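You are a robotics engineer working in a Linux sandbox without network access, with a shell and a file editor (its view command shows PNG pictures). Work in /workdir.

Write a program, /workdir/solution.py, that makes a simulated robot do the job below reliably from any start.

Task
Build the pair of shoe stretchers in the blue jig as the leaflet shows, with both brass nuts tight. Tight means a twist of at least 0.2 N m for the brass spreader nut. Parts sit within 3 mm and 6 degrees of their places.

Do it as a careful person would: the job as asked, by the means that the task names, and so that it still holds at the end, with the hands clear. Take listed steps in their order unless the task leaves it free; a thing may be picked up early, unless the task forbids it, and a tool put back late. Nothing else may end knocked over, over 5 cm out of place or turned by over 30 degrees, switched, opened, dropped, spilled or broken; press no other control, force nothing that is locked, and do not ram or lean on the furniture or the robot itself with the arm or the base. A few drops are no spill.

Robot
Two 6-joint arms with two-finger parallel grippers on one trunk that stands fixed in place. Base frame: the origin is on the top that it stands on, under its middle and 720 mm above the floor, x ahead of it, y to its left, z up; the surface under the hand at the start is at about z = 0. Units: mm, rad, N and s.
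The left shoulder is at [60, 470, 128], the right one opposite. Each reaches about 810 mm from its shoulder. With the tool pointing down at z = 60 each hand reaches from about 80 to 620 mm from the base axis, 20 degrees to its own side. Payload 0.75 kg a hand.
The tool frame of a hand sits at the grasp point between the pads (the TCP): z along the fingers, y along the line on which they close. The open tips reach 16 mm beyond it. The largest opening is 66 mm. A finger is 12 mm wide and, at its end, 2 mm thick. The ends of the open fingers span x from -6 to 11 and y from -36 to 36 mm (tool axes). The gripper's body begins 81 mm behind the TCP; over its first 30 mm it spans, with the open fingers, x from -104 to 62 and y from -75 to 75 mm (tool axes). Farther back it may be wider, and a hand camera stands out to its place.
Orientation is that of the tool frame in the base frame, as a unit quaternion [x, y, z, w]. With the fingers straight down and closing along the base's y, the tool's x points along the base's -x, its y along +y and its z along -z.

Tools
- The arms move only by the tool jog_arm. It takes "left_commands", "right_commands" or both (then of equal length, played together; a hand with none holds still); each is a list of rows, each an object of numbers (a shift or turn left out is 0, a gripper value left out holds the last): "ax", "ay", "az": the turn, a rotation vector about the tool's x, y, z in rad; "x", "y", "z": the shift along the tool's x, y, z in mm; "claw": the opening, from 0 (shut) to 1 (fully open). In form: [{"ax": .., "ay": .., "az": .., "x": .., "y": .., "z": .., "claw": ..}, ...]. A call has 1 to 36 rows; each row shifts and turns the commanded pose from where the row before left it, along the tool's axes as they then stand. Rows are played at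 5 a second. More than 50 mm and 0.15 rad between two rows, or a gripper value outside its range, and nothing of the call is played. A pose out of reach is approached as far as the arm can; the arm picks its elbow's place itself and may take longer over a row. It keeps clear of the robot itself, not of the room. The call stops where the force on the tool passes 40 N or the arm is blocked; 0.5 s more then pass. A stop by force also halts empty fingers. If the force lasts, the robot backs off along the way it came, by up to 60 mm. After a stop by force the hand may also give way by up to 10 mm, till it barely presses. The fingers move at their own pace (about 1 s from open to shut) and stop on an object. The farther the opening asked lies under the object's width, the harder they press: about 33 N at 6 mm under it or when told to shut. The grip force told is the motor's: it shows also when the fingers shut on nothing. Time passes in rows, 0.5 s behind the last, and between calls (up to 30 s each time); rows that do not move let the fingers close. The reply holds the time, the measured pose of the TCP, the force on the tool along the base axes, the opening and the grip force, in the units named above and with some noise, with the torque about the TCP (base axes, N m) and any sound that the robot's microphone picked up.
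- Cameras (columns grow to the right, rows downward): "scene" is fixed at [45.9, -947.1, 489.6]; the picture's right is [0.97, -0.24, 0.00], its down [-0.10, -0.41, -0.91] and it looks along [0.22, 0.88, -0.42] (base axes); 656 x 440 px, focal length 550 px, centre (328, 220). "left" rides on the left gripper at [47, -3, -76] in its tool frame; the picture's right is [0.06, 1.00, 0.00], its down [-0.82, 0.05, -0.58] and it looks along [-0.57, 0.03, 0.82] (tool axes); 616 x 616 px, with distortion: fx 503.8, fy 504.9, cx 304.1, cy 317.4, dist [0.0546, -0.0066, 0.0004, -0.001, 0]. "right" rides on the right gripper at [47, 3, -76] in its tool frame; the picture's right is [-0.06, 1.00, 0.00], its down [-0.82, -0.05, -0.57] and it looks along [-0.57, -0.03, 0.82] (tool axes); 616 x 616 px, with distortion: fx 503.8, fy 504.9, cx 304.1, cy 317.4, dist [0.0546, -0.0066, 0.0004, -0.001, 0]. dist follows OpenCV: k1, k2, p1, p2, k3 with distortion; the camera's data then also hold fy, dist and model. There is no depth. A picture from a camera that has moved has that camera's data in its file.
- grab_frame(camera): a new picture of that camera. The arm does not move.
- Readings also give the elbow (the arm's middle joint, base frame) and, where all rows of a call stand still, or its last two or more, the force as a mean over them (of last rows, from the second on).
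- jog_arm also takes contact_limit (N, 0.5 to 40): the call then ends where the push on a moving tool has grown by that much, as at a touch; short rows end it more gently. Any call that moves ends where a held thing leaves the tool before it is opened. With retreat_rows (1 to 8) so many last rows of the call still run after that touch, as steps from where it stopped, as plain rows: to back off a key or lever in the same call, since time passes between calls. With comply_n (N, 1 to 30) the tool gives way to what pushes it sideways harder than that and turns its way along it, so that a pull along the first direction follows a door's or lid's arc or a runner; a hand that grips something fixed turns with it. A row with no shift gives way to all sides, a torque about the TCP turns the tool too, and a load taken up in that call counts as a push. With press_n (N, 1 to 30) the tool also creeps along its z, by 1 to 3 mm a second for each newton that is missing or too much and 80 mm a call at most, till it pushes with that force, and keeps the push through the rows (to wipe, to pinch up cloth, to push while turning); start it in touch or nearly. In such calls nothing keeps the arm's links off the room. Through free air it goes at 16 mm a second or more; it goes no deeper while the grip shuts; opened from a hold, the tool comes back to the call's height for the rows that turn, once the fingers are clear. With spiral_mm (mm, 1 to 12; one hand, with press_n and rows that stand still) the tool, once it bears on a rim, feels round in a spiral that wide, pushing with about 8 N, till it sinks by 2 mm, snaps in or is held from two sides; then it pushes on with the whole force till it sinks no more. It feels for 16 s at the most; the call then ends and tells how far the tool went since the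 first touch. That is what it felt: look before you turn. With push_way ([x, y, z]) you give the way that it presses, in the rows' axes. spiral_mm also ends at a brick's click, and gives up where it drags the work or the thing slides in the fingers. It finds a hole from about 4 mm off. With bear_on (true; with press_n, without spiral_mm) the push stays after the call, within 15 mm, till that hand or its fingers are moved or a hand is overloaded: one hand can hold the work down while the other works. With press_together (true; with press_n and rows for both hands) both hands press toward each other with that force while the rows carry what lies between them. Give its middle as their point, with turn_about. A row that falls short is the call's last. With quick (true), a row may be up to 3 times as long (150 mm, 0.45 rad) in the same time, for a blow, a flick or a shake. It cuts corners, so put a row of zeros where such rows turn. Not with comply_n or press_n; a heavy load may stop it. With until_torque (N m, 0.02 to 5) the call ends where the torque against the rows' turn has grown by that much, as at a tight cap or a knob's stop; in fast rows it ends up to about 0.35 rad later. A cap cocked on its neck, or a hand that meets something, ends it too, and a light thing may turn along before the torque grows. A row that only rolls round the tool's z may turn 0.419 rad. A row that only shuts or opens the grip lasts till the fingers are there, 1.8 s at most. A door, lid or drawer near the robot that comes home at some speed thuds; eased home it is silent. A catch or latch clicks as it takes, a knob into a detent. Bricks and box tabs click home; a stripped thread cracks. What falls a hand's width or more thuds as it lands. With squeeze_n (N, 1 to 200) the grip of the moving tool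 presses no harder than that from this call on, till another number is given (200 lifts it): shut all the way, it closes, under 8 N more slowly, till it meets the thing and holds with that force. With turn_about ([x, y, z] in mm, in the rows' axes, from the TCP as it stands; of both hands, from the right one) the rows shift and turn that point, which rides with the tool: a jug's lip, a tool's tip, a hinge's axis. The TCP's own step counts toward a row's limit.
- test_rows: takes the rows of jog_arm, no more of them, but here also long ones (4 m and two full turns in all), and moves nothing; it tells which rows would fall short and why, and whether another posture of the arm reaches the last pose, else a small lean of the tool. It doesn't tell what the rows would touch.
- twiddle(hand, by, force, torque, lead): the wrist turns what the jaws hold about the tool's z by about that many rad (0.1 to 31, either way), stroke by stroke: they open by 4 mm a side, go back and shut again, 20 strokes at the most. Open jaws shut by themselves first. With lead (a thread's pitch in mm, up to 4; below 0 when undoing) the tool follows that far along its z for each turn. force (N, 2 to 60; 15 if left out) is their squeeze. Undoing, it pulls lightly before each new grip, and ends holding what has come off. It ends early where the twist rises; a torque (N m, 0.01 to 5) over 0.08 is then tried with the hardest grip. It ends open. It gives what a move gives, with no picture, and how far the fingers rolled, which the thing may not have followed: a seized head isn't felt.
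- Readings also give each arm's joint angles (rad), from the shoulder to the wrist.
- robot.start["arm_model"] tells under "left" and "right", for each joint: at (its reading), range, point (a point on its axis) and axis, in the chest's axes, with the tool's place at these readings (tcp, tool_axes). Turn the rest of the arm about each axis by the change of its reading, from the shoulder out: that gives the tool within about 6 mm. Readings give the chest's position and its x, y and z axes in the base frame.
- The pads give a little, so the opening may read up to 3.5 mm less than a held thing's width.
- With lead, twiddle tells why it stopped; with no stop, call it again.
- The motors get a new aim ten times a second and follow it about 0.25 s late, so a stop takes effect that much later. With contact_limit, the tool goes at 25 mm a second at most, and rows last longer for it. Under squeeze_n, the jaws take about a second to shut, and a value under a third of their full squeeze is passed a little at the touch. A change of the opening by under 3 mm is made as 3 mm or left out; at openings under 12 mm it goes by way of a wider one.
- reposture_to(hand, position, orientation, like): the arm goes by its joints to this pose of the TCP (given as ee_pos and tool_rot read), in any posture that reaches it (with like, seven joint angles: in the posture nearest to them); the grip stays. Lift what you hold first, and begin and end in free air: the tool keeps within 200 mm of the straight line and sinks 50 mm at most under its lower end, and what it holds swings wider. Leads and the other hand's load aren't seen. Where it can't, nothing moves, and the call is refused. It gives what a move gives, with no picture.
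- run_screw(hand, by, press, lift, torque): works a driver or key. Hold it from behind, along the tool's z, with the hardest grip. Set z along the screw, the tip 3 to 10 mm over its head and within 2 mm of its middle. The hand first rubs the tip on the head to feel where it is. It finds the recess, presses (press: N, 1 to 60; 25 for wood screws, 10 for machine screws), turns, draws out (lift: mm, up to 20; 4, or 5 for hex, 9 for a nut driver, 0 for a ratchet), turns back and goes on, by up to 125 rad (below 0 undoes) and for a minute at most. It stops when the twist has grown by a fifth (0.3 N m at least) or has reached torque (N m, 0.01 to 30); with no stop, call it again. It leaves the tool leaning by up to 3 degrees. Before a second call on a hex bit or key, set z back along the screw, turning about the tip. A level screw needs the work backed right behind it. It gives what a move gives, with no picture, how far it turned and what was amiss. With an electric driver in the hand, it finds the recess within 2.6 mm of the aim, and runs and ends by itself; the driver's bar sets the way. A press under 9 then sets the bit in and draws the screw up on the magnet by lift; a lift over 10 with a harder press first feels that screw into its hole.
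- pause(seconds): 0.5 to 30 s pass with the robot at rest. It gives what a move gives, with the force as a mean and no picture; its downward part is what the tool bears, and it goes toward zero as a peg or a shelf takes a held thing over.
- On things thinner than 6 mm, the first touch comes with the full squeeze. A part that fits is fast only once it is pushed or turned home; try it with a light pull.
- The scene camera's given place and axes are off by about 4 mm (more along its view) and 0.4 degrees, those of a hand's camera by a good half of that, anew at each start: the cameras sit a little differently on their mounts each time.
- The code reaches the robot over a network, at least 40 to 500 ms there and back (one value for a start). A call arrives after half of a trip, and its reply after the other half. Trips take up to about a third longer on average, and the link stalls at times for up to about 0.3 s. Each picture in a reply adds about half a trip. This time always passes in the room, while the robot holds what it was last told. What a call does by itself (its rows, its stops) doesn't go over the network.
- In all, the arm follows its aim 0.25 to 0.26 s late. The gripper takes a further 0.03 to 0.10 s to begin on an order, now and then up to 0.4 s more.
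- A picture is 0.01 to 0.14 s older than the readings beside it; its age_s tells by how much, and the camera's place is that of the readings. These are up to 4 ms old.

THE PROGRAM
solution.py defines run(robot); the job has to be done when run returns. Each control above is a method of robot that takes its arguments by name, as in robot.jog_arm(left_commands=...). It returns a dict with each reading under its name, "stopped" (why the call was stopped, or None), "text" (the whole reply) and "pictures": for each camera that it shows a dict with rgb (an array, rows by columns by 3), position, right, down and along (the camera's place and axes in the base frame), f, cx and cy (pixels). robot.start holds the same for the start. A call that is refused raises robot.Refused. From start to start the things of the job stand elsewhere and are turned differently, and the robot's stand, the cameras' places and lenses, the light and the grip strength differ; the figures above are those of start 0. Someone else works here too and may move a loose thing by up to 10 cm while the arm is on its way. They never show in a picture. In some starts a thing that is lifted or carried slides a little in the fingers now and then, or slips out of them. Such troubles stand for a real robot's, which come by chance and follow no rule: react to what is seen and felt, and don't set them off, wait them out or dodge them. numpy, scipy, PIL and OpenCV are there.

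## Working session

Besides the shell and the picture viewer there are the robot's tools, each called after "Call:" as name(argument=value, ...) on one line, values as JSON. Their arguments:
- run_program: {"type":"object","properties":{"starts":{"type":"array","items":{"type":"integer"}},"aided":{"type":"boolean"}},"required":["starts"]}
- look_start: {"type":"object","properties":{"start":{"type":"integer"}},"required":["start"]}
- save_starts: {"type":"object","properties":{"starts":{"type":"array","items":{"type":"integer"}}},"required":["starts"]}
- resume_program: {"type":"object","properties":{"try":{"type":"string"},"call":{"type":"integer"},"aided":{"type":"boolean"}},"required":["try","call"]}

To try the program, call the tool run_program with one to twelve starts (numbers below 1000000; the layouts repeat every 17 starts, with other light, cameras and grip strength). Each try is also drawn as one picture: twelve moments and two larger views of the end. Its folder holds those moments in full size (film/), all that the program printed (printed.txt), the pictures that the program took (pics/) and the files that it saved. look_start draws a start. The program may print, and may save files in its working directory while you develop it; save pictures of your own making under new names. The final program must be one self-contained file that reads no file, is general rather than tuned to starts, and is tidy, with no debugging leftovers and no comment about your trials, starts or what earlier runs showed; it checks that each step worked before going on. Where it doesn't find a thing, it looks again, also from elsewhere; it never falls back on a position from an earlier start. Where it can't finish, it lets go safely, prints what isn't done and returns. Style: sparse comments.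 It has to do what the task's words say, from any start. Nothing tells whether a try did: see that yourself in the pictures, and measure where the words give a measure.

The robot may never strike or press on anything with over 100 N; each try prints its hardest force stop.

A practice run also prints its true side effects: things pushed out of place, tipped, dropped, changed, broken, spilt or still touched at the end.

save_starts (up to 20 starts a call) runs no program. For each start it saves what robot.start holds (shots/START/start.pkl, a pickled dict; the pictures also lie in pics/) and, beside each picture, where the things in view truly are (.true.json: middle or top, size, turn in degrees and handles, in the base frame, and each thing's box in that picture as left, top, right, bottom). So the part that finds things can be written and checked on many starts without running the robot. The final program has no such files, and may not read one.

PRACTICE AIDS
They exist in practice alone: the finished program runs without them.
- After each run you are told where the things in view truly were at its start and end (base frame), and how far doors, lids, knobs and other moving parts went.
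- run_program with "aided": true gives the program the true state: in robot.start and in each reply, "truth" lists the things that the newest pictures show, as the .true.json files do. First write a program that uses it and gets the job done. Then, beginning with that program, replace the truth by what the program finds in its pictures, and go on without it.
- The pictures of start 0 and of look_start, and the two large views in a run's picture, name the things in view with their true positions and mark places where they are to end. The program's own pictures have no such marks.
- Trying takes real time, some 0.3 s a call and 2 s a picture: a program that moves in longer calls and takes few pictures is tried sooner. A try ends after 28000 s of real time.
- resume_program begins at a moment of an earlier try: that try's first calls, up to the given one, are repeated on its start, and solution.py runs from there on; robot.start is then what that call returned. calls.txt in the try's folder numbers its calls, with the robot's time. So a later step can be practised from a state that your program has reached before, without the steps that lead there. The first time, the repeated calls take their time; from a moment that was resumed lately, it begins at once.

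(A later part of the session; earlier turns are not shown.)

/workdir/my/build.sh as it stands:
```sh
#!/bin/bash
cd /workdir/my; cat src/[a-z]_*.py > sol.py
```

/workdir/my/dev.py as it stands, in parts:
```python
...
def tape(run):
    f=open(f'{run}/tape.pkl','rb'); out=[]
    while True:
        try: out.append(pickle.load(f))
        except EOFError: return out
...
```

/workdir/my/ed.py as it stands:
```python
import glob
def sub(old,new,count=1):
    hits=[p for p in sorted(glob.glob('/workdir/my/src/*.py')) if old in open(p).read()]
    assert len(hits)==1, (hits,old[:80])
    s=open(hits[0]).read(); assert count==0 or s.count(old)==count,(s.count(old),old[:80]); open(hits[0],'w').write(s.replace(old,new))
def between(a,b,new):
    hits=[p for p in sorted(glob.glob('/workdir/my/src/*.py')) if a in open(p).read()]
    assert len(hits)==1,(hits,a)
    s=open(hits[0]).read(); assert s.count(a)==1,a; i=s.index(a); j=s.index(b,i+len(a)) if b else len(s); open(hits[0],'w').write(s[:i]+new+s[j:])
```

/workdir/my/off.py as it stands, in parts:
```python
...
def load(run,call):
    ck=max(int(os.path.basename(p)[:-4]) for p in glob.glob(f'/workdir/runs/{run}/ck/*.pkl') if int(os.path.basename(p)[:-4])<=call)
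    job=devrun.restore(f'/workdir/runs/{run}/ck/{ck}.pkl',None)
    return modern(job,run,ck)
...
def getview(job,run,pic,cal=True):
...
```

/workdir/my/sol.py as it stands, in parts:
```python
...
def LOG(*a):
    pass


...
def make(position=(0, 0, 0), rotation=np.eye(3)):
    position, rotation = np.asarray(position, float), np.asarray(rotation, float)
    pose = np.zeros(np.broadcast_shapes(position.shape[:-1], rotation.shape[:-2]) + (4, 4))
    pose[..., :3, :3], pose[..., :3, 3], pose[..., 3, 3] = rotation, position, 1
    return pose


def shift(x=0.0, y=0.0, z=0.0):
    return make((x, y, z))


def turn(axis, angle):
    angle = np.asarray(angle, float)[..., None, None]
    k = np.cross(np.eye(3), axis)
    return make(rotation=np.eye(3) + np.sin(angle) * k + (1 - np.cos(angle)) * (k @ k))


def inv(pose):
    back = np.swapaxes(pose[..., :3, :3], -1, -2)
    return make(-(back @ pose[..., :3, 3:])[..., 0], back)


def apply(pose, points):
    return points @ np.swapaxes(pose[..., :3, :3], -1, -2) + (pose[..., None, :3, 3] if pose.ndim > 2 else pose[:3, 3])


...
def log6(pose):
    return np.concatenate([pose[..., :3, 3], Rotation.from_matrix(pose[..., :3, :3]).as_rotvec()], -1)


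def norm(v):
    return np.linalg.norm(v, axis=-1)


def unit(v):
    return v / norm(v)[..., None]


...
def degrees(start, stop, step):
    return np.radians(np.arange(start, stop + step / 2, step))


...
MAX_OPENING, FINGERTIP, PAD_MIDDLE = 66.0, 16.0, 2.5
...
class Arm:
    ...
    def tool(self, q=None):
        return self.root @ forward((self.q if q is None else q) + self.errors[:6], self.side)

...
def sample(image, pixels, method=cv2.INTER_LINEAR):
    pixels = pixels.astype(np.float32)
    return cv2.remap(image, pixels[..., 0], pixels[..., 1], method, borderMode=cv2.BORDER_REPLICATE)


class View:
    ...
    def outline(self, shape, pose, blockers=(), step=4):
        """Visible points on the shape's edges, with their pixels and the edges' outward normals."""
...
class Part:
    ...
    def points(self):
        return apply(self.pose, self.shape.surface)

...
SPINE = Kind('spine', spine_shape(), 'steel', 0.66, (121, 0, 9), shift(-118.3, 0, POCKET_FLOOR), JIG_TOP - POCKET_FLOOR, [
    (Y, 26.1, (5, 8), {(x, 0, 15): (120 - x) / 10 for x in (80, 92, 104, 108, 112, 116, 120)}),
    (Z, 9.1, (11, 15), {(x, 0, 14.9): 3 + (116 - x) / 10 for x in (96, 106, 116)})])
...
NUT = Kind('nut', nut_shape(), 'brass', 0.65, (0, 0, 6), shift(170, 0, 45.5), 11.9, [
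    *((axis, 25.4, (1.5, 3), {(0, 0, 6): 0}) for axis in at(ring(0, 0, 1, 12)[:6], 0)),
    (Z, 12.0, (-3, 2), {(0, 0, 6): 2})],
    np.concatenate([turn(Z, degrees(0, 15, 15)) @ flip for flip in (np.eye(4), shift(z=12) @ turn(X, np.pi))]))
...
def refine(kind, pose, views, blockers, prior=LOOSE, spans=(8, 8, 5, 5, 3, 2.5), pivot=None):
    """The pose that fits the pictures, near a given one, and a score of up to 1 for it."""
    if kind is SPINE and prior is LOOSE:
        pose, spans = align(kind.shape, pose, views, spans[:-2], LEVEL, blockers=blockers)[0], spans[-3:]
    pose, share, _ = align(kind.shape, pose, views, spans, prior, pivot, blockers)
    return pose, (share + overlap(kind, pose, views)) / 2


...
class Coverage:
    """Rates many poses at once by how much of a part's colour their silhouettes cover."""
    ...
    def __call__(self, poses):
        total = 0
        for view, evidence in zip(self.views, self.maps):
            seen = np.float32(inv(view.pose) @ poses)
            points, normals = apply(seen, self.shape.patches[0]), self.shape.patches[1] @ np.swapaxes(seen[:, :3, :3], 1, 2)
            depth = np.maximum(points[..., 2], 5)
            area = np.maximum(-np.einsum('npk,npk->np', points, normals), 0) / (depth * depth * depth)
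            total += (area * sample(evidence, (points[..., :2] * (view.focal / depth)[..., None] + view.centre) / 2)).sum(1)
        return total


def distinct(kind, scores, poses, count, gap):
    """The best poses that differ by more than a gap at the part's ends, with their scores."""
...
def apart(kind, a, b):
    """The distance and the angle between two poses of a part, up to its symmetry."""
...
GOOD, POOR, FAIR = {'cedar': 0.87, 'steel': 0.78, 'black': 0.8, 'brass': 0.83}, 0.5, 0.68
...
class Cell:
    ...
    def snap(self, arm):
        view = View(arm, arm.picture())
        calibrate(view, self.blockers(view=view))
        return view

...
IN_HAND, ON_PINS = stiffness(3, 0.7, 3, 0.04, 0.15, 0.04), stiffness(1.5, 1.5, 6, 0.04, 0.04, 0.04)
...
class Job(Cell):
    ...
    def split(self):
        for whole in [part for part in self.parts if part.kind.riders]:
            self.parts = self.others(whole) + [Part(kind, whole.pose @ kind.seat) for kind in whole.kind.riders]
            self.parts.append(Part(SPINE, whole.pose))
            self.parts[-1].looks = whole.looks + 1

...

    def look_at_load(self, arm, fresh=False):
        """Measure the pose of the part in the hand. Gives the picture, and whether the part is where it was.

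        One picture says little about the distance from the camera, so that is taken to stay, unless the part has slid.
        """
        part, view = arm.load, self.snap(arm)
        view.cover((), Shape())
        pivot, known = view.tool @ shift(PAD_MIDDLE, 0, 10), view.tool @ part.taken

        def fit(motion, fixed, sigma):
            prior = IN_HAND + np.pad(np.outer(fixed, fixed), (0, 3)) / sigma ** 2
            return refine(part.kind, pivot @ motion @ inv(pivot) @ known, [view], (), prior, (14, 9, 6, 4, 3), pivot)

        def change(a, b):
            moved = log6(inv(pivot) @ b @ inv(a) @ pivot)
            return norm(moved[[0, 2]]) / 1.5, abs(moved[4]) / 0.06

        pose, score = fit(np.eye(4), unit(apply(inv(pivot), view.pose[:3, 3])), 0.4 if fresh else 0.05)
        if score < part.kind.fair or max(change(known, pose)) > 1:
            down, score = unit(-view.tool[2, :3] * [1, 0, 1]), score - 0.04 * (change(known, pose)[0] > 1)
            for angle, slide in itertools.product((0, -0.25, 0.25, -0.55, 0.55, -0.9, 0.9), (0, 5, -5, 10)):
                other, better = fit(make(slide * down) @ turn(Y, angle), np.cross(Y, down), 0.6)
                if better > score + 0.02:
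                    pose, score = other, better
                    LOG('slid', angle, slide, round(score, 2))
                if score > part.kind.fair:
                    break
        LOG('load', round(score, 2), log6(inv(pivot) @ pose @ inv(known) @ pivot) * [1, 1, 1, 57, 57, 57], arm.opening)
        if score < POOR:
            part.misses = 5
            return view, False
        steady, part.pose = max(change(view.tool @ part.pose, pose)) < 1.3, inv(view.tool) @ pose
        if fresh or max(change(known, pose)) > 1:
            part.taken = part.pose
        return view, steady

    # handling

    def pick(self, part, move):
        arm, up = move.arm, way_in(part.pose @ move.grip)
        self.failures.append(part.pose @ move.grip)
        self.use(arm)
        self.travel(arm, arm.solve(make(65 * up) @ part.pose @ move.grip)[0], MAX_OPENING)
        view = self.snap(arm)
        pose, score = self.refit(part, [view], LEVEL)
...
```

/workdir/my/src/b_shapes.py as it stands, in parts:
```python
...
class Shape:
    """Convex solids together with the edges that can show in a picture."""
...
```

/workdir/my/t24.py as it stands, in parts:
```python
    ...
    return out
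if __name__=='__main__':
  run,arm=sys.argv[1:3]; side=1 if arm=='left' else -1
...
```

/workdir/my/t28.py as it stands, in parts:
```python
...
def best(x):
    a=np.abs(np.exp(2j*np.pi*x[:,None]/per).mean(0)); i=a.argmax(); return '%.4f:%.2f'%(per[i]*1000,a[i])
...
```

```bash
cd /workdir/my; cp -r src src_021b; cat > e9.py <<'EOF'
from ed import *
between("    def look_at_load(self, arm, fresh=False):", "    # handling", '''    def look_at_load(self, arm, fresh=False):
        """Measure the pose of the part in the hand. Gives the picture, and whether the part is where it was.

        One picture says little about the distance from the camera, so that is taken to stay, unless the part has slid.
        """
        part, view = arm.load, self.snap(arm)
        view.cover((), Shape())
        pivot, known = view.tool @ shift(PAD_MIDDLE, 0, 10), view.tool @ part.taken
        ray = np.r_[unit(apply(inv(pivot), view.pose[:3, 3])), 0, 0, 0] / (0.4 if fresh else 0.05)

        def fit(guess, prior):
            return refine(part.kind, guess, [view], (), prior, (14, 9, 6, 4, 3), pivot)

        def change(a, b):
            moved = log6(inv(pivot) @ b @ inv(a) @ pivot)
            return np.maximum(norm(moved[..., [0, 2]]) / 1.5, abs(moved[..., 4]) / 0.06)

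        pose, score = fit(known, IN_HAND + np.outer(ray, ray))
        if score < part.kind.fair or change(known, pose) > 1:
            most = 0.42 if part.kind.base is SPINE else 0.9
            angle, x, z = np.mgrid[-most:most + 0.01:0.06, -14:15:2, -14:15:2].reshape(3, -1)
            poses = pivot @ make(np.c_[x, 0 * x, z]) @ turn(Y, angle) @ inv(pivot) @ known
            cover, merit = Coverage(part.kind, [view], pivot[:3, 3])(poses), score + 0.02 * (change(known, pose) < 1)
            cover = cover - 0.01 * np.abs(cover).max() * change(known, poses)
            for guess in [pose] + [guess for _, guess in distinct(part.kind, cover, poses, 30, 4)]:
                other, better = fit(guess, IN_HAND)
                if better - 0.005 * change(pose, other) > merit:
                    pose, score, merit = other, better, better
                    LOG('slid', round(score, 2), log6(inv(pivot) @ pose @ inv(known) @ pivot) * [1, 1, 1, 57, 57, 57])
        LOG('load', round(score, 2), log6(inv(pivot) @ pose @ inv(known) @ pivot) * [1, 1, 1, 57, 57, 57], arm.opening)
        if score < POOR:
            part.misses = 5
            return view, False
        steady, part.pose = change(view.tool @ part.pose, pose) < 1.3, inv(view.tool) @ pose
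        if fresh or change(known, pose) > 1:
            part.taken = part.pose
        return view, steady

''')
sub('''            depth = np.maximum(points[..., 2], 5)
            area = np.maximum(-np.einsum('npk,npk->np', points, normals), 0) / (depth * depth * depth)
''','''            depth = np.maximum(points[..., 2], 50)
            area = np.maximum(-np.einsum('npk,npk->np', points, normals), 0) * (depth > 50) / (depth * depth * depth)
''')
EOF
python3 e9.py; ./build.sh; cat > t37.py <<'EOF'
# in-hand search: perturb the known pose, see whether the true one comes back
from off import *
rnd=np.random.default_rng(int(sys.argv[1])); runs=sys.argv[2:]
sol.LOG=lambda *a:None
for run in runs:
    t=tape(f'/workdir/runs/{run}')
    for ck in sorted(int(f[:-4]) for f in os.listdir(f'/workdir/runs/{run}/ck')):
        job=load(run,ck); arm=next((a for a in job.arms if a.load),None)
        if not arm: continue
        pic=next((list(d['pictures'].values())[0]['rgb'] for n,k,d in t[ck:ck+6] if d.get('pictures')),None)
        if pic is None: continue
        v=getview(job,run,pic)
        if v.arm is not arm or arm.dropped: continue
        part=arm.load; job.snap=lambda a:v
        t0=part.taken; p0=part.pose
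        L=[]; sol.LOG=lambda *a:L.append(a)
        job.look_at_load(arm); true=part.pose; s0=L[-1][1]; out=f'{run[-2:]} {pic:3d} {part.kind.name[:5]:5s} {s0:.2f} '+('S' if len(L)>1 else ' ')
        P=shift(PAD_MIDDLE,0,10)
        for k in range(3):
            d=rnd.normal(0,5,2); a=rnd.normal(0,0.12 if part.kind is SPINE else .3)*(k>0)
            part.pose=part.taken=inv(P@shift(d[0],0,d[1])@turn(Y,a)@inv(P))@true; tt=time.time()
            job.look_at_load(arm); e=log6(inv(P)@part.pose@inv(true)@P)
            if part.kind is NUT: e=np.r_[(apply(part.pose,NUT.shape.middle)-apply(true,NUT.shape.middle)),0,apart(NUT,part.pose,true)[1],0]
            bad=norm(e[[0,2]])>1.5 or abs(e[4])>.05
            out+=f' | {d[0]:3.0f} {d[1]:3.0f} {a*57:3.0f} > {L[-1][1]:.2f} {e[0]:4.1f} {e[2]:4.1f} {e[4]*57:3.0f}{"!!" if bad else "  "}'
        print(out,'%.1f'%(time.time()-tt),flush=True)
EOF
(python3 t37.py 0 021_start19 021_start18 > o1.txt &  python3 t37.py 1 021_start33 021_start25 > o2.txt; wait); cat o1.txt o2.txt
```

```text
19  50 spine 0.65   |   1  -1   0 > 0.63 -0.6  0.7  -0   |   1  -3   2 > 0.57 -2.1  2.9  -2!! |   7   5  -5 > 0.54 -3.7 -11.2   1!! 0.7
19  54 spine 0.63   |  -6  -3   0 > 0.57 -2.5 -8.6 -18!! | -12  -1  -9 > 0.58  3.0 -6.0 -16!! |  -4  -3  -2 > 0.55  1.9  1.3   4!! 0.7
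19  64 spine 0.74   |   2   5  -0 > 0.61  0.2 -2.0  -4!! |   7  -3   2 > 0.74 -0.0  0.1  -0   |   5   0  -5 > 0.66 -0.3 -1.1  -2   0.9
19  66 spine 0.74   |  -5  -2   0 > 0.65  4.1  1.9   0!! |  -5  -1  -1 > 0.67  4.2  1.3  -0!! |   3   1   2 > 0.62 -2.2 -0.8  -1!! 0.9
19  74 left  0.93   |  -3  -1   0 > 0.93  0.0 -0.0   0   |   7  -6  26 > 0.93 -0.0  0.0   0   |   7   4   5 > 0.93 -0.0  0.0  -0   0.5
19  78 left  0.89   |  -2   7   0 > 0.89  0.0 -0.0   0   |   9   7   6 > 0.89  0.0 -0.0   0   |  -6  -0  11 > 0.89  0.0 -0.0   0   0.5
19  89 left  0.94   |  -6   2   0 > 0.95  0.1 -0.2  -0   |   3  -6 -11 > 0.95  0.1 -0.3  -0   |  -2  -6  30 > 0.95  0.1 -0.3  -0   0.5
19  94 right 0.91   |  -2   2  -0 > 0.92  0.1 -0.2  -0   |   8   7  11 > 0.92  0.0 -0.1  -0   | -11   0  12 > 0.91  0.0  0.0   0   0.5
19 106 right 0.94   |   5  -3   0 > 0.94 -0.0  0.1  -0   |  -7  -3  16 > 0.94 -0.0  0.1  -0   |   0  10   3 > 0.94 -0.0  0.1  -0   0.5
19 116 heel  0.95   |  -3  -2  -0 > 0.96 -0.0  0.0  -0   |  -6   3  10 > 0.96 -0.0  0.0  -0   |   6  -4  29 > 0.96 -0.0  0.0  -0   0.6
19 121 heel  0.93   |  -1   8  -0 > 0.93 -0.0  0.0  -0   |  -4   1  18 > 0.93 -0.0  0.0  -0   |   1  -3 -23 > 0.93 -0.0  0.0  -0   0.6
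19 126 wedge 0.89   |  -7   3   0 > 0.90 -0.1  0.2  -0   |  -1  -5  15 > 0.77 -1.9  4.8 -18!! |  -6  -4  11 > 0.90 -0.1  0.2  -0   0.5
19 131 wedge 0.73   | -11   2  -0 > 0.89 -1.2  2.6  -2!! |   1  -0   3 > 0.72 -0.5  0.4  -2   |   3  -4  24 > 0.89 -1.2  2.6  -2!! 0.5
19 133 wedge 0.80   |   4   4   0 > 0.89 -0.3  0.8   0   |   4   4   1 > 0.89 -0.3  0.8   0   |  -7  -1 -13 > 0.89 -0.2  0.7   0   0.5
19 138 nut   0.74   |  -7   1  -0 > 0.68  1.9 -2.3  18!! |  -5  -5   5 > 0.74 -0.7  0.8   2   |   2   7  -0 > 0.74 -0.8  1.3   2   0.5
19 140 nut   0.73   |   5   7   0 > 0.75 -0.2  0.5   0   | -12   6   6 > 0.70  1.4 -1.5  22!! |   2   2   7 > 0.74 -0.2  0.5   1   0.4
19 142 nut   0.74   |   2  -2  -0 > 0.74 -1.2  2.0   0!! |  -1  -4  18 > 0.72 -0.8  1.1   3   |  -1   0 -15 > 0.75 -0.0  0.2   1   0.4
19 165 nut   0.67   |  -3  -0  -0 > 0.65 -5.0  5.8  21!! |   2  -1 -20 > 0.69  0.5 -1.0   3!! | -12   3  -5 > 0.62 -0.9  1.1  16!! 0.4
18  50 spine 0.62   |  -3  -1   0 > 0.58  2.5  1.2  -2!! |  -0   0 -10 > 0.59 -2.1  1.2   8!! |   8   5   7 > 0.55 -8.1 -5.6  -6!! 0.7
18  58 spine 0.75   |   0   5   0 > 0.72  0.1 -0.4  -1   |   3  -1 -10 > 0.75  0.0 -0.0  -0   |   5 -10  -2 > 0.75  0.0 -0.0  -0   1.0
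18  68 left  0.93   |  -1  -5   0 > 0.93  0.0 -0.0   0   |  -1  -2   9 > 0.93  0.0 -0.0   0   |  -2   7   6 > 0.93  0.0 -0.0   0   0.5
18  72 left  0.89   |  -2 -10  -0 > 0.89  0.0 -0.0   0   |   5  -0  -5 > 0.89  0.0 -0.0   0   |   8  -6 -10 > 0.90  0.0 -0.0   0   0.5
18  79 left  0.95   |  -2   3  -0 > 0.96  0.1 -0.2  -0   |  -3  -8  12 > 0.96  0.1 -0.2  -0   |   4  -2   3 > 0.96  0.0 -0.2  -0   0.5
18  84 right 0.86   |  -6  -2   0 > 0.91  0.7 -1.2  -1   |   1  12 -13 > 0.91  0.6 -1.1  -1   |   3  -1  10 > 0.91  0.7 -1.2  -1   0.5
18  89 right 0.92   |  -0  -3  -0 > 0.92  0.1 -0.1  -0   |  15  -0 -34 > 0.65 -10.9 19.4  54!! |  -3   3  -9 > 0.92  0.1 -0.2  -0   0.5
18  94 heel  0.96 S |   7   5  -0 > 0.96  0.0 -0.0   0   |  -2  -5 -12 > 0.96  0.0 -0.0   0   |  -7   6  27 > 0.96  0.0  0.0   0   0.5
18 100 heel  0.96 S |  -6  -6  -0 > 0.96  0.0  0.0  -0   |  -5 -16 -20 > 0.96 -0.0  0.0  -0   |   6  -2  15 > 0.96  0.0 -0.0  -0   0.5
18 101 heel  0.95 S |  -2   9   0 > 0.95  0.0 -0.0   0   |  -2  13  -6 > 0.95 -0.0  0.0  -0   |  -6   1  -1 > 0.95  0.0 -0.0   0   0.5
18 102 heel  0.94 S |   5  -5   0 > 0.94 -0.0  0.0  -0   |   4  -3   3 > 0.94 -0.0  0.0   0   |  -4  12 -12 > 0.94  0.0 -0.0   0   0.5
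18 103 heel  0.95 S |  -2  -5  -0 > 0.95  0.0 -0.0   0   |  -0   4 -10 > 0.95  0.0 -0.0  -0   |  -1  -7 -14 > 0.95  0.0 -0.0   0   0.5
18 104 heel  0.95 S |  14   5  -0 > 0.95 -0.0  0.0  -0   |  -7  -5  -0 > 0.95 -0.0  0.0   0   |   0  -4 -22 > 0.95 -0.0  0.0  -0   0.5
18 105 heel  0.95 S |   7   2  -0 > 0.95  0.0 -0.0   0   |  -1  -3 -50 > 0.95  0.0 -0.0   0   |   1  -5 -17 > 0.95  0.0 -0.0   0   0.5
18 106 heel  0.94 S |  -3   4  -0 > 0.94 -0.0 -0.0  -0   |  -7   3  13 > 0.94  0.0 -0.0   0   |  -5   3  -5 > 0.94 -0.0  0.0  -0   0.5
18 107 heel  0.94 S |   2  -6   0 > 0.94 -0.0  0.0  -0   |   6   3  10 > 0.94 -0.0  0.0  -0   | -19   1  -0 > 0.67  0.5 -6.2  27!! 0.4
18 108 heel  0.94 S |  -1  -3   0 > 0.94  0.0 -0.0  -0   |   2  -1  -8 > 0.94  0.0 -0.0   0   |   6  -6  18 > 0.94  0.0 -0.0  -0   0.5
18 109 heel  0.94 S |   1  -4  -0 > 0.94  0.0 -0.0  -0   |  -5   3   6 > 0.94  0.0 -0.0   0   |  -3  -6   5 > 0.94 -0.0  0.0  -0   0.4
18 110 heel  0.93 S |   5  -1   0 > 0.94 -0.0  0.0  -0   |  -2   0  -5 > 0.93 -0.0  0.0  -0   |   1  -8  11 > 0.93 -0.0  0.0  -0   0.5
18 111 heel  0.94 S |  -1   2  -0 > 0.94  0.0 -0.0   0   |   2  -5  20 > 0.94 -0.0  0.0  -0   |  -9  -5   4 > 0.94 -0.0  0.0   0   0.4
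18 112 heel  0.94 S |   7   1  -0 > 0.94  0.0 -0.0   0   |  -7  -1  -0 > 0.94  0.0  0.0  -0   |   8   3 -26 > 0.94 -0.0  0.0   0   0.4
33  50 spine 0.69   |   2   4   0 > 0.61 -1.6 -4.0   1!! |  -7   5   3 > 0.59  4.8 -1.1  -4!! |  -3   3   2 > 0.68  0.5 -0.4  -2   0.8
33  58 spine 0.78   |   1   0   0 > 0.74 -0.2  0.4  -0   |  -4  -1  -3 > 0.66  3.7  0.7   1!! |   3   0  -2 > 0.69 -2.1  0.3   1!! 0.0
33  66 left  0.94   |  -4  -1   0 > 0.94 -0.0  0.0  -0   |  -1   6  17 > 0.94  0.0 -0.0   0   | -14  -9  -3 > 0.94 -0.0  0.0  -0   0.5
33  70 left  0.90   |  -2   1   0 > 0.90  0.0 -0.1   0   |  11  -6  -6 > 0.90  0.0 -0.0   0   |  10   3  11 > 0.90  0.0 -0.0   0   0.5
33  72 left  0.90   |  -3  -8   0 > 0.90  0.0 -0.0  -0   |   1  -6 -12 > 0.90  0.0  0.0  -0   |  -0  -5  -2 > 0.91  0.0 -0.0  -0   0.5
33  76 left  0.86   |   0   0  -0 > 0.86 -0.0  0.1  -0   |   3   4   5 > 0.90 -0.6  0.6   0   |  -4   4  -9 > 0.90 -0.5  0.5   0   0.5
33  83 left  0.95   |   4  -5   0 > 0.95 -0.0  0.2   0   |  -0  -6  -5 > 0.95  0.0  0.0   0   |   0   1 -17 > 0.95 -0.0  0.1   0   0.5
33  88 right 0.87   |  -6   1  -0 > 0.92  0.6 -1.2  -2   |   1   4 -28 > 0.91  0.5 -0.9  -1   |   1   6  -5 > 0.91  0.5 -1.0  -1   0.5
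33  93 right 0.88   |  -4   4   0 > 0.90  0.2 -0.3  -0   |   4  -2 -25 > 0.90  0.1 -0.2  -0   |  -1  -2  13 > 0.90  0.2 -0.3  -0   0.4
33  95 right 0.90   |   1  -8  -0 > 0.92  0.2 -0.4  -0   |   4   3 -11 > 0.92  0.2 -0.4  -0   |  -0   2   8 > 0.92  0.2 -0.5  -0   0.5
33 100 heel  0.96 S |   4   1  -0 > 0.97 -0.0  0.0   0   |  -1   5 -38 > 0.71 -1.8 -1.9  17!! |  -1   0 -24 > 0.96  0.0 -0.0   0   0.6
33 101 heel  0.72 S |   2  -3   0 > 0.96 -2.7  3.5 -44!! |  -1   3  21 > 0.96 -2.8  3.5 -44!! |   2  -4 -26 > 0.71  5.2 -0.4  20!! 0.6
33 108 heel  0.86   |   9  -1  -0 > 0.86  0.0 -0.0  -0   |   1  -1  15 > 0.86  0.0 -0.0  -0   |   0   0 -12 > 0.86  0.0 -0.0  -0   0.6
33 114 heel  0.88   |   2  -5   0 > 0.89  0.0 -0.0  -0   |   8  -8 -42 > 0.89  0.0 -0.0   0   |   3  13 -17 > 0.89  0.0 -0.0   0   0.5
33 119 wedge 0.91   |  -6   3  -0 > 0.91 -0.1  0.3  -0   |  -3  -2   9 > 0.91 -0.1  0.2  -0   |  -2   1  -3 > 0.76  1.2 -1.8   2!! 0.0
33 121 wedge 0.90   |  -4  -2  -0 > 0.90 -0.0  0.1  -0   |   0  -6 -19 > 0.90 -0.0  0.0  -0   |   7  -0  -1 > 0.90 -0.0  0.1  -0   0.5
33 130 wedge 0.90   |   3  -2  -0 > 0.91  0.2 -0.3  -1   |   2   1 -20 > 0.91  0.2 -0.4  -2   |   4  -3 -18 > 0.91  0.1 -0.2  -1   0.4
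33 135 nut   0.73   |  -5  -2   0 > 0.71  0.3 -0.7   0   |  -6   1 -37 > 0.59  1.9 -10.4  39!! |  -0   4  -4 > 0.73 -0.6  1.2   1   0.4
33 151 nut   0.67   |  -3   1   0 > 0.65 -6.5  8.0  20!! |   3  10   4 > 0.70 -0.4  0.5   1   |  -3  -1  -1 > 0.70 -0.4  0.5   1   0.4
25  49 spine 0.65 S |   1  -0   0 > 0.66 -0.0  0.0  -0   |  -8   4  -4 > 0.58  1.5 -7.6 -18!! |  -6   3   9 > 0.59  5.9 -2.6  -8!! 0.8
25  58 spine 0.73   |   2   1  -0 > 0.74  0.2 -0.2  -1   |  14   4  -8 > 0.73  0.2 -0.2  -1   |  -4   0 -11 > 0.66  0.5 -1.7  -5!! 0.9
25  66 left  0.91   |   1  -2   0 > 0.91 -0.1  0.1  -0   |   5 -14   1 > 0.91 -0.1  0.1  -0   |  -8   6   3 > 0.91 -0.1  0.1  -0   0.5
25  70 left  0.95   |   3  -5   0 > 0.95  0.1 -0.2   0   |  10  -5   6 > 0.95  0.1 -0.1   0   |  -3  -0 -22 > 0.95  0.2 -0.1   0   0.5
25  76 left  0.95   |   9  -5  -0 > 0.95 -0.1  0.2   0   |   3  -3  -4 > 0.95 -0.1  0.2   0   |  -3  -1 -20 > 0.95 -0.0  0.2   0   0.6
25  85 right 0.89   |  -2  -1  -0 > 0.89  0.1 -0.1   0   |   0  -1  13 > 0.89 -0.1  0.1   0   |  -2  -1 -11 > 0.88 -0.1  0.2   0   0.5
25  90 right 0.92   |  -3  -6   0 > 0.92  0.1 -0.2  -0   |  -6  -4   6 > 0.92  0.1 -0.2  -0   |   2  -2 -35 > 0.92  0.1 -0.1  -0   0.5
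25  95 heel  0.96   |   2   1  -0 > 0.97 -0.0  0.1   0   |   4  -4 -19 > 0.97 -0.0  0.1   0   |   0  -1   3 > 0.82 -0.9  0.7  -1   0.0
25 100 heel  0.95   |  -8   9  -0 > 0.96 -0.1  0.1  -0   |  -8   3  -6 > 0.96 -0.1  0.1  -0   |   2  -2  -1 > 0.96 -0.1  0.1  -0   0.5
25 103 heel  0.95   |   1  -4   0 > 0.96 -0.0  0.0  -0   |  -2  -4   1 > 0.96 -0.0  0.0  -0   |   2  -1 -15 > 0.96 -0.0  0.0  -0   0.5
25 108 wedge 0.88   |   3  -9  -0 > 0.88 -0.0  0.1  -0   |   0  -7   0 > 0.87 -0.0  0.0  -0   |  -0   4 -16 > 0.71 -0.2 -4.1  15!! 0.0
25 117 wedge 0.75   |  -3   2  -0 > 0.91 -0.6  2.0   0!! |  16  -3 -12 > 0.91 -0.6  2.0   0!! |   4  -0 -30 > 0.91 -0.6  2.0   0!! 0.4
25 123 nut   0.70   |   3   4  -0 > 0.65 -7.4 10.7  11!! |  -1   2 -16 > 0.69  0.4 -0.7   1   |   2   1 -12 > 0.67 -5.5  6.7  17!! 0.4
25 141 nut   0.75   |  -7  -1  -0 > 0.69 -3.2  4.1   9!! |   5   1  13 > 0.75 -0.3  0.4   1   |   1   1 -13 > 0.74  0.5 -0.7   1   0.5
```

```bash
cd /workdir/my; cat > t38.py <<'EOF'
# real slides: heavy local search on every first in-hand picture
from off import *
rnd=np.random.default_rng(0); runs=sys.argv[1:]
sol.LOG=lambda *a:None
for run in runs:
    t=tape(f'/workdir/runs/{run}')
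    for ck in sorted(int(f[:-4]) for f in os.listdir(f'/workdir/runs/{run}/ck')):
        job=load(run,ck); arm=next((a for a in job.arms if a.load),None)
        if not arm or (run=='021_start18' and ck>312): continue
        pic=next((list(d['pictures'].values())[0]['rgb'] for n,k,d in t[ck:ck+6] if d.get('pictures')),None)
        if pic is None: continue
        v=getview(job,run,pic)
        if v.arm is not arm or arm.dropped: continue
        part=arm.load; v.cover((),Shape())
        P,known=v.tool@shift(PAD_MIDDLE,0,10),v.tool@part.taken
        ray=np.r_[unit(apply(inv(P),v.pose[:3,3])),0,0,0]/.05
        p0,s0=refine(part.kind,known,[v],(),IN_HAND+np.outer(ray,ray),(14,9,6,4,3),P); best=(s0,p0)
        for k in range(60):
            d=rnd.normal(0,1,3)*[3,3,.04]*(2 if k<20 else 1 if k<40 else .4)
            p,s=refine(part.kind,P@shift(d[0],0,d[1])@turn(Y,d[2])@inv(P)@best[1],[v],(),IN_HAND,(9,6,4,3),P)
            if s>best[0]: best=(s,p)
        e0,e=[log6(inv(P)@p@inv(known)@P)*[1,1,1,57,57,57] for p in (p0,best[1])]
        if best[0]>s0+.025 or norm(e[[0,2]])>1.5: print(run[-2:],pic,part.kind.name[:5],'%.2f %.2f'%(s0,best[0]),e0[[0,2,4]].round(1),e.round(1),'down',(-v.tool[2,:3]).round(1),flush=True)
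EOF
(python3 t38.py 021_start19 021_start18 021_start22 021_start26 021_start28 > o1.txt &  python3 t38.py 021_start33 021_start25 021_start30 021_start31 > o2.txt; wait); cat o1.txt o2.txt
```

```text
19 54 spine 0.63 0.64 [ 0.   0.  -0.1] [ 1.5 -0.  -3.2  0.1  1.1  0. ] down [-0.  0.  1.]
19 131 wedge 0.73 0.89 [ 0.1  0.1 -0. ] [-1.1 -0.5  2.6  0.1 -1.7 -0.1] down [ 0.5 -0.   0.8]
19 133 wedge 0.80 0.89 [0.2 0.1 2.3] [-0.1 -0.1  0.9 -0.4  2.3 -0.1] down [ 0.5 -0.   0.9]
19 140 nut 0.73 0.74 [-0.1 -0.   3. ] [-1.   0.1  1.6 -2.3  1.4  0.5] down [0. 0. 1.]
18 84 right 0.86 0.92 [ 0.  -0.  -0.2] [ 0.7 -0.  -1.3  0.9 -1.5  0.1] down [-0.2  0.   1. ]
18 94 heel  0.87 0.96 [-1.4 -0.7 -3.3] [-1.   0.  -1.  -0.1 -2.6  0. ] down [-0.3  0.   1. ]
18 100 heel  0.49 0.96 [-0.8 -0.4 -0.9] [-4.8  0.1 -3.6  1.  -0.4  0.5] down [-0. -0.  1.]
18 101 heel  0.60 0.95 [ 0.  -0.   0.5] [-4.7 -0.3  3.5  0.6 -1.7  0.7] down [ 0. -0.  1.]
22 80 left  0.87 0.91 [0. 0. 0.] [ 0.7 -0.3 -0.2  1.7 -1.1 -0.6] down [-0.7  0.   0.7]
22 81 left  0.87 0.91 [ 0.1  0.  -0.1] [ 0.8 -0.2 -0.2  1.5 -1.  -0.5] down [-0.7  0.   0.7]
22 82 left  0.87 0.92 [ 0.2  0.1 -0.4] [ 0.6 -0.2 -0.1  1.4 -1.  -0.4] down [ 0.7 -0.   0.7]
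22 94 right 0.87 0.93 [ 0.   0.  -0.3] [ 1.  -0.  -1.3  0.8 -1.  -0. ] down [-0.2  0.   1. ]
26 50 spine 0.68 0.70 [ 0.1  0.1 -0.1] [-0.1  0.1  0.2 -0.   1.4  0. ] down [-0.  0.  1.]
33 76 left  0.86 0.90 [-0.9 -0.4  0.4] [-1.5 -0.4  0.1 -1.   0.4 -3.6] down [ 0.2 -0.   1. ]
33 88 right 0.87 0.92 [-0.  -0.  -0.3] [ 0.6  0.  -1.2  0.5 -1.8 -0.2] down [-0.3  0.   1. ]
33 100 heel  0.67 0.96 [-2.6 -1.3 -1. ] [-5.1  0.  -0.   0.4 -4.1  0. ] down [-0.  0.  1.]
33 101 heel  0.66 0.72 [0.5 0.2 1.6] [ 1.1  0.4  8.9 -1.3  9.  -0.7] down [0.8 0.  0.6]
33 151 nut 0.67 0.72 [0.1 0.  0.1] [ 0.4  0.  -0.6  0.1  0.8  0.4] down [-0.  0.  1.]
25 49 spine 0.61 0.65 [ 0.2  0.1 -0.2] [-0.7  0.1  1.4  0.1 -0.6  0.1] down [0. 0. 1.]
25 117 wedge 0.75 0.91 [ 0.1  0.1 -0.1] [-0.5 -0.2  2.  -1.2  0.2 -0.3] down [ 0.5 -0.   0.9]
25 141 nut 0.75 0.77 [ 0.   0.  -0.4] [-0.9 -0.1  1.6  0.5 -0.2 -0.1] down [-0.  0.  1.]
30 81 right 0.89 0.93 [ 0.   0.  -0.2] [ 0.4 -0.  -0.6  0.4 -0.6  0.1] down [-0.3  0.   1. ]
30 87 right 0.88 0.92 [ 0.   0.  -0.1] [ 0.5 -0.1 -0.8  0.7 -0.7  0.2] down [-0.3  0.   1. ]
30 102 wedge 0.86 0.89 [0.  0.  0.2] [-0.1 -0.   0.3  0.3 -0.2  0.2] down [ 0. -0.  1.]
30 119 nut 0.72 0.73 [-0.1 -0.  -0.5] [-1.4  0.1  2.1  0.4 -0.   0.2] down [-0.  0.  1.]
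31 54 spine 0.62 0.64 [ 0.2  0.1 -0.1] [-0.4  0.2  0.8  0.1 -0.2  0.2] down [ 0. -0.  1.]
31 89 right 0.84 0.90 [-0.1 -0.  -0.6] [ 0.6 -0.  -1.   0.9 -1.2  0.2] down [-0.3  0.   1. ]
31 109 wedge 0.84 0.87 [-0.  -0.  -0.2] [ 0.1 -0.  -0.4 -0.   1.9  0. ] down [-0.1 -0.   1. ]
31 120 nut 0.71 0.74 [-0.1 -0.  -3.8] [-1.3  0.1  1.9 -0.2 -9.6  1.2] down [-0.3 -0.   1. ]
31 129 nut 0.69 0.72 [-0.2 -0.1  3.1] [-0.4  0.1  0.4 -0.2  2.6 -0.1] down [-0. -0.  1.]
31 133 nut 0.73 0.76 [-0.   0.  -0.5] [-1.   0.1  1.8 -1.1 -0.6  0.2] down [0. 0. 1.]
```

```bash
cd /workdir/my; cat > t39.py <<'EOF'
# in-hand search experiments: edge-based dense rating
from off import *
import pickle
def cases():
    out=[]
    for run in sorted(glob.glob('/workdir/runs/021_start*')):
        run=os.path.basename(run); t=tape(f'/workdir/runs/{run}')
        for ck in sorted(int(f[:-4]) for f in os.listdir(f'/workdir/runs/{run}/ck')):
            job=load(run,ck); arm=next((a for a in job.arms if a.load),None)
            if not arm or (run=='021_start18' and ck>312): continue
            pic=next((list(d['pictures'].values())[0]['rgb'] for n,k,d in t[ck:ck+6] if d.get('pictures')),None)
            if pic is None: continue
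            v=getview(job,run,pic)
            if v.arm is not arm or arm.dropped: continue
            v.cover((),Shape()); yield run,pic,arm.load,v
def edge_rate(view,shape,known,poses,sig=2.0):
    points,_,normals=view.outline(shape,known,step=14)
    im=cv2.GaussianBlur(np.sqrt(view.image.astype(np.float32)),(0,0),sig)
    gy,gx=np.gradient(im,axis=(0,1))
    maps=[np.tanh(norm(gx*np.cos(a)+gy*np.sin(a))/0.25).astype(np.float32) for a in degrees(0,165,15)]
    maps=[(m-cv2.GaussianBlur(m,(0,0),12))*view.free for m in maps]
    b=np.round(np.arctan2(normals[:,1],normals[:,0])/np.radians(15)).astype(int)%12
    seen=np.float32(inv(view.pose)@poses@inv(known)); total=0
    for k in range(12):
        if (b==k).any():
            p=apply(seen,np.float32(points[b==k])); total=total+sample(maps[k],p[...,:2]*(view.focal/np.maximum(p[...,2:],5))+view.centre).sum(1)
    return total/len(points)
if __name__=='__main__':
  rnd=np.random.default_rng(0); sol.LOG=lambda *a:None; which=sys.argv[1].split(',')
  for run,pic,part,v in cases():
    if part.kind.name[:3] not in which: continue
    P,true=v.tool@shift(PAD_MIDDLE,0,10),v.tool@part.taken
    true,s0=refine(part.kind,true,[v],(),IN_HAND,(9,6,4,3),P); out=f'{run[-2:]} {pic:3d} {part.kind.name[:5]:5s} {s0:.2f}'
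    for k in range(3):
        d=rnd.normal(0,4,2); a=rnd.normal(0,0.1 if part.kind is SPINE else .25)*(k>0)
        known=inv(P@shift(d[0],0,d[1])@turn(Y,a)@inv(P))@true; tt=time.time()
        step=1.2/part.shape.radius
        an,x,z=np.mgrid[-18:19,-12:13:1,-12:13:1].reshape(3,-1)
        poses=P@make(np.c_[x,0*x,z])@turn(Y,an*min(step*1.5,.05))@inv(P)@known
        sc=edge_rate(v,part.shape,known,poses); best=(0,None,0)
        for i,(s,g) in enumerate(distinct(part.kind,sc,poses,12,3)):
            p,s=refine(part.kind,g,[v],(),IN_HAND,(9,6,4,3),P)
            if s>best[0]+.005: best=(s,p,i)
        e=log6(inv(P)@best[1]@inv(true)@P)
        if part.kind is NUT: e=np.r_[(apply(best[1],NUT.shape.middle)-apply(true,NUT.shape.middle))@P[:3,:3],0,apart(NUT,best[1],true)[1],0]
        bad=norm(e[[0,2]])>1.5 or abs(e[4])>.05
        out+=f' | {d[0]:3.0f} {d[1]:3.0f} {a*57:3.0f} #{best[2]:2d} {best[0]:.2f} {e[0]:4.1f} {e[2]:4.1f} {e[4]*57:3.0f}{"!!" if bad else "  "}'
    print(out,'%.1f'%(time.time()-tt),flush=True)
EOF
(python3 t39.py spi,hee > o1.txt &  python3 t39.py wed,nut > o2.txt; wait); grep spine o1.txt; grep heel o1.txt | grep '!!'; grep -c heel o1.txt;  grep '!!' o2.txt; wc -l o2.txt
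```

```text
18  50 spine 0.62 |   1  -1   0 # 0 0.62 -0.0  0.0  -0   |   0  -2   2 # 0 0.62 -0.0  0.0  -0   |   5   4  -4 # 0 0.62 -0.0  0.0  -0   0.5
18  58 spine 0.74 |  -5  -2   0 # 0 0.74 -0.0 -0.0   0   |  -9  -1  -7 # 0 0.74  0.0  0.0   0   |  -3  -2  -2 # 1 0.74  0.0 -0.0   0   0.6
19  50 spine 0.65 |  -1   6   0 # 0 0.65 -0.0 -0.0   0   |   7   5   2 # 0 0.65 -0.0 -0.0   0   |  -5  -0   4 # 0 0.64 -0.0  0.0  -0   0.5
19  54 spine 0.62 |  -5   2   0 # 0 0.62  0.1 -0.1   0   |   3  -5  -4 # 1 0.63  1.4 -2.1   1!! |  -2  -5  10 # 0 0.62  0.0 -0.0   0   0.5
19  64 spine 0.74 |  -2   1  -0 # 0 0.74 -0.0 -0.0   0   |   6   5   4 # 0 0.74 -0.0 -0.0   0   |  -9   0   4 # 0 0.74  0.0  0.0  -0   0.6
19  66 spine 0.74 |   4  -2   0 # 1 0.74 -0.0 -0.0   0   |  -5  -3   5 # 0 0.74  0.0  0.0  -0   |   0   8   1 # 6 0.74  0.0  0.0  -0   0.6
22  49 spine 0.65 |  -6   2   0 # 0 0.65 -0.7  0.7   1   |  -1  -4   5 # 6 0.67  0.1 -0.3   1   |  -5  -3   4 # 0 0.66 -0.7  0.7   1   0.5
22  58 spine 0.75 |  -9   2  -0 # 0 0.75  0.0 -0.0   0   |   0  -0   1 # 0 0.75 -0.0  0.0   0   |   3  -3   8 # 0 0.75 -0.0 -0.0  -0   0.6
25  49 spine 0.65 |   4   6   0 # 0 0.65 -0.0  0.0   0   |  -9   5   2 # 1 0.65  0.0 -0.0   0   |   2   1   2 # 0 0.65 -0.0  0.0  -0   0.5
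25  58 spine 0.72 |   1  -1  -0 # 8 0.74  0.2 -0.3  -1   |  -0  -3   6 # 0 0.73  0.2 -0.2  -1   |  -1   0  -5 # 1 0.74  0.2 -0.2  -1   0.5
26  50 spine 0.68 |  -1  -4   0 # 9 0.70 -0.4  0.4   1   |  -1  -2   3 # 1 0.70 -0.4  0.4   1   |  -2   6   2 # 5 0.70 -0.4  0.4   1   0.5
28  54 spine 0.67 |  -2  -8  -0 # 0 0.67  0.0 -0.0   0   |   4  -0  -2 # 0 0.67 -0.1  0.0   0   |   7  -5  -3 # 0 0.66  0.0 -0.0  -0   0.5
28  62 spine 0.78 |  -2   2  -0 # 0 0.78 -0.0  0.0  -0   |  -2  -6   4 # 0 0.78 -0.0  0.0  -0   |   3  -2   1 # 0 0.78 -0.0  0.0   0   0.5
30  50 spine 0.77 |  -5  -2   0 # 0 0.77  0.0 -0.0   0   |   1   9  -4 # 1 0.77  0.0 -0.0   0   |   2  -1   3 # 0 0.77  0.0 -0.0  -0   0.6
30  59 spine 0.73 |  -0  -2  -0 # 0 0.72  0.0 -0.0   0   |  12  -0 -11 # 2 0.72 -0.0  0.0   0   |  -3   3  -3 # 1 0.72  0.0  0.0  -0   0.5
31  54 spine 0.63 |  -2   7   0 # 1 0.64 -0.0  0.0   0   |  -2  10  -2 # 3 0.63  0.0 -0.0  -0   |  -5   1  -0 # 0 0.64 -0.0  0.0  -0   0.4
31  62 spine 0.76 |   4  -4   0 # 5 0.77  0.0 -0.0  -0   |   3  -3   1 # 7 0.76  0.0  0.0  -0   |  -3   9  -4 # 0 0.76 -0.0  0.0  -0   0.5
33  50 spine 0.68 |   6   2  -0 #10 0.70  0.2 -0.1  -0   |  -1  -2 -17 # 0 0.69  0.1 -0.0  -0   |   0  -4  -6 # 0 0.69  0.1 -0.0  -0   0.5
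33  58 spine 0.77 |  -3   3  -0 # 2 0.78  0.0  0.0   0   |  -6   3   4 # 3 0.78 -0.0  0.0   0   |  -4   2  -2 # 0 0.77  0.0  0.0  -0   0.6
18 100 heel  0.48 |  -4  -2   0 # 0 0.96 -5.1 -2.8  -1!! |  -4  -1  -2 # 0 0.96 -5.1 -2.8  -1!! |   2   1   5 # 0 0.96 -5.1 -2.8  -1!! 0.3
18 101 heel  0.60 |  -3  -1   0 # 0 0.95 -5.0  3.7  -2!! |   6  -5  22 # 0 0.95 -5.0  3.7  -2!! |   5   3   4 # 0 0.95 -5.0  3.7  -2!! 0.4
33 100 heel  0.57 |   1  -5   0 # 0 0.96 -5.0  3.7  -2!! |   5   3   8 # 0 0.96 -5.0  3.7  -2!! | -15   1  -0 # 5 0.73  2.0 -9.2  44!! 0.4
33 101 heel  0.66 |  -1  -3   0 # 2 0.96 -9.3  3.0 -56!! |   2  -1  -7 # 7 0.70 -9.9  3.9 -41!! |   5  -4  15 # 0 0.96 -9.3  3.0 -56!! 0.3
18
19 138 nut   0.74 |  -4  -2   0 # 6 0.75 -1.5  2.5   1!! |  -4  -1  -2 # 6 0.74 -2.9  4.2   3!! |   2   1   5 # 0 0.73 -0.0  0.1   0   0.3
19 140 nut   0.75 |  -3  -1   0 # 0 0.74  0.1 -0.1   0   |   6  -5  22 # 7 0.74 -1.1  1.7   2!! |   5   3   4 # 0 0.74  0.1 -0.0   0   0.3
22 132 nut   0.70 |  -1   6  -0 # 0 0.71 -1.8  1.6   9!! |  -3   1  15 # 0 0.71 -1.2  0.5   8!! |   1  -2 -19 # 2 0.72  0.3  0.5   5!! 0.3
25 123 nut   0.69 |   4   6   0 # 0 0.70  0.0  0.0   0   |  -9   5   5 # 1 0.70  0.2 -0.2   1   |   2   1   5 # 2 0.70 -3.9  5.4  10!! 0.3
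25 141 nut   0.75 |   1  -1  -0 # 0 0.76 -1.0  1.6   1!! |  -0  -3  15 # 2 0.76 -0.9  1.2   2   |  -1   0 -12 # 3 0.76 -1.3  2.0   1!! 0.3
30 102 wedge 0.88 |  -2  -0  -0 # 0 0.81  0.5 -1.4   3!! |   1  -0 -17 # 6 0.88 -0.0  0.0  -0   | -10   2  -4 # 0 0.81  0.5 -1.4   3!! 0.3
30 119 nut   0.71 |  -1  -4   0 # 1 0.72 -1.2  2.1   1!! |  -1  -2   7 # 0 0.72 -0.6  1.4   2!! |  -2   6   5 # 0 0.72 -0.1  0.2   1   0.3
30 141 nut   0.80 |  -2  -8  -0 # 1 0.79  1.0 -1.5   1!! |   4  -0  -4 # 0 0.79  1.0 -1.4   1!! |   7  -5  -8 # 0 0.78 -0.1  0.1   0   0.3
31 122 nut   0.76 |   5   4  -0 # 0 0.76 -0.0  0.1   1   |  -2  -4 -10 # 0 0.77 -0.1  0.3   1   |  -6   5  23 # 0 0.70 -2.4  1.7  14!! 0.3
31 129 nut   0.70 |  -5  -5  -0 # 2 0.71 -1.1  1.6   2!! |  -4 -12 -16 # 0 0.70 -0.2  0.4   0   |   5  -1  12 # 0 0.70 -0.6  0.9   1   0.3
31 133 nut   0.73 |  -2   7   0 # 0 0.75 -1.1  1.8   1!! |  -2  10  -5 # 0 0.74 -0.9  1.3   2!! |  -5   1  -1 # 0 0.75 -1.1  1.7   1!! 0.3
33 121 wedge 0.89 |  11   4  -0 # 1 0.82  0.5 -1.4   3!! |  -5  -4  -0 # 1 0.86 -0.2  0.8  -3   |   0  -3 -18 # 1 0.86 -0.2  0.8  -3   0.3
33 151 nut   0.70 |   1  -5   0 # 0 0.69 -0.3  0.2   1   |   5   3   8 # 0 0.69 -0.0  0.1   0   | -15   1  -0 # 1 0.60  1.3 -1.9  21!! 0.3
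34 o2.txt
```

```bash
cd /workdir/runs; grep -h "\] steel" 021_start26/log.txt | head -12 | cut -c1-100; echo; cat 021_start*/log.txt | grep "\] steel" | awk '{print $(NF-1)}' | sort -n | uniq -c | awk '{printf "%s:%s ",$2,$1}'; echo; grep -h "\] instead" 021_start*/log.txt | cut -c1-120 | head -20; grep -h "cpu" 021_start*/log.txt
```

```text
[101 p47 t211] steel [ 68. 176.  18.] 0.9 0.83 spine
[101 p47 t211] steel [ 72. 268.  18.] 0.89 0.81 spine
[101 p47 t211] steel [128. 380.  28.] 0.62 0.0 None
[101 p47 t211] steel [-28. 384.  28.] 0.62 0.0 None
[154 p61 t344] steel [ 82.11 111.21  18.  ] 0.8 0.56 spine
[154 p61 t344] steel [110.11 123.21  18.  ] 0.74 0.5 spine
[154 p61 t344] steel [ 50.11 111.21  39.  ] 0.71 0.54 spine
[160 p64 t362] steel [ 86.11 115.21  18.  ] 0.84 0.6 spine
[160 p64 t362] steel [ 54.11 111.21  39.  ] 0.76 0.6 spine
[160 p64 t362] steel [-61.89 127.21  18.  ] 0.64 0.64 spine
[243 p104 t540] steel [ 72. 112.  18.] 0.88 0.56 spine
[243 p104 t540] steel [100. 124.  18.] 0.73 0.53 spine

0.0:14 0.47:1 0.5:2 0.53:2 0.54:3 0.55:4 0.56:2 0.57:4 0.58:3 0.59:2 0.6:3 0.61:1 0.62:1 0.64:1 0.65:1 0.74:1 0.77:1 0.8:7 0.81:6 0.82:4 0.83:2 
[127 p55 t258] instead 0.74 ('spine', array([ -5.26, 175.29,  39.32]))
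[132 p55 t250] instead 0.77 ('spine', array([ -5.26, 175.42,  39.3 ]))
[132 p55 t251] instead 0.76 ('spine', array([ -5.23, 175.35,  39.32]))
[132 p56 t294] instead 0.77 ('spine', array([ -5.18, 175.58,  39.06]))
[118 p51 t225] instead 0.74 ('spine', array([ -5.3 , 175.34,  40.13]))
[109 p51 t279] instead 0.77 ('spine', array([ -5.2 , 175.22,  39.51]))
[109 p51 t279] instead 0.56 ('spine', array([ -5.85, 313.11,  39.75]))
[319 p105 t693] instead 0.96 ('heel block', array([-242.53,   29.73,   21.94]))
[346 p112 t691] cpu 110.096811096
[1098 p184 t1583] cpu 98.739230249
[1063 p178 t1653] cpu 196.707814514
[960 p162 t1380] cpu 88.123891296
[734 p341 t1659] cpu 192.944022562
[334 p112 t651] cpu 68.39965905
[1023 p161 t1521] cpu 84.1471056
[973 p170 t1828] cpu 109.441109176
[1037 p173 t1776] cpu 95.055612029
```

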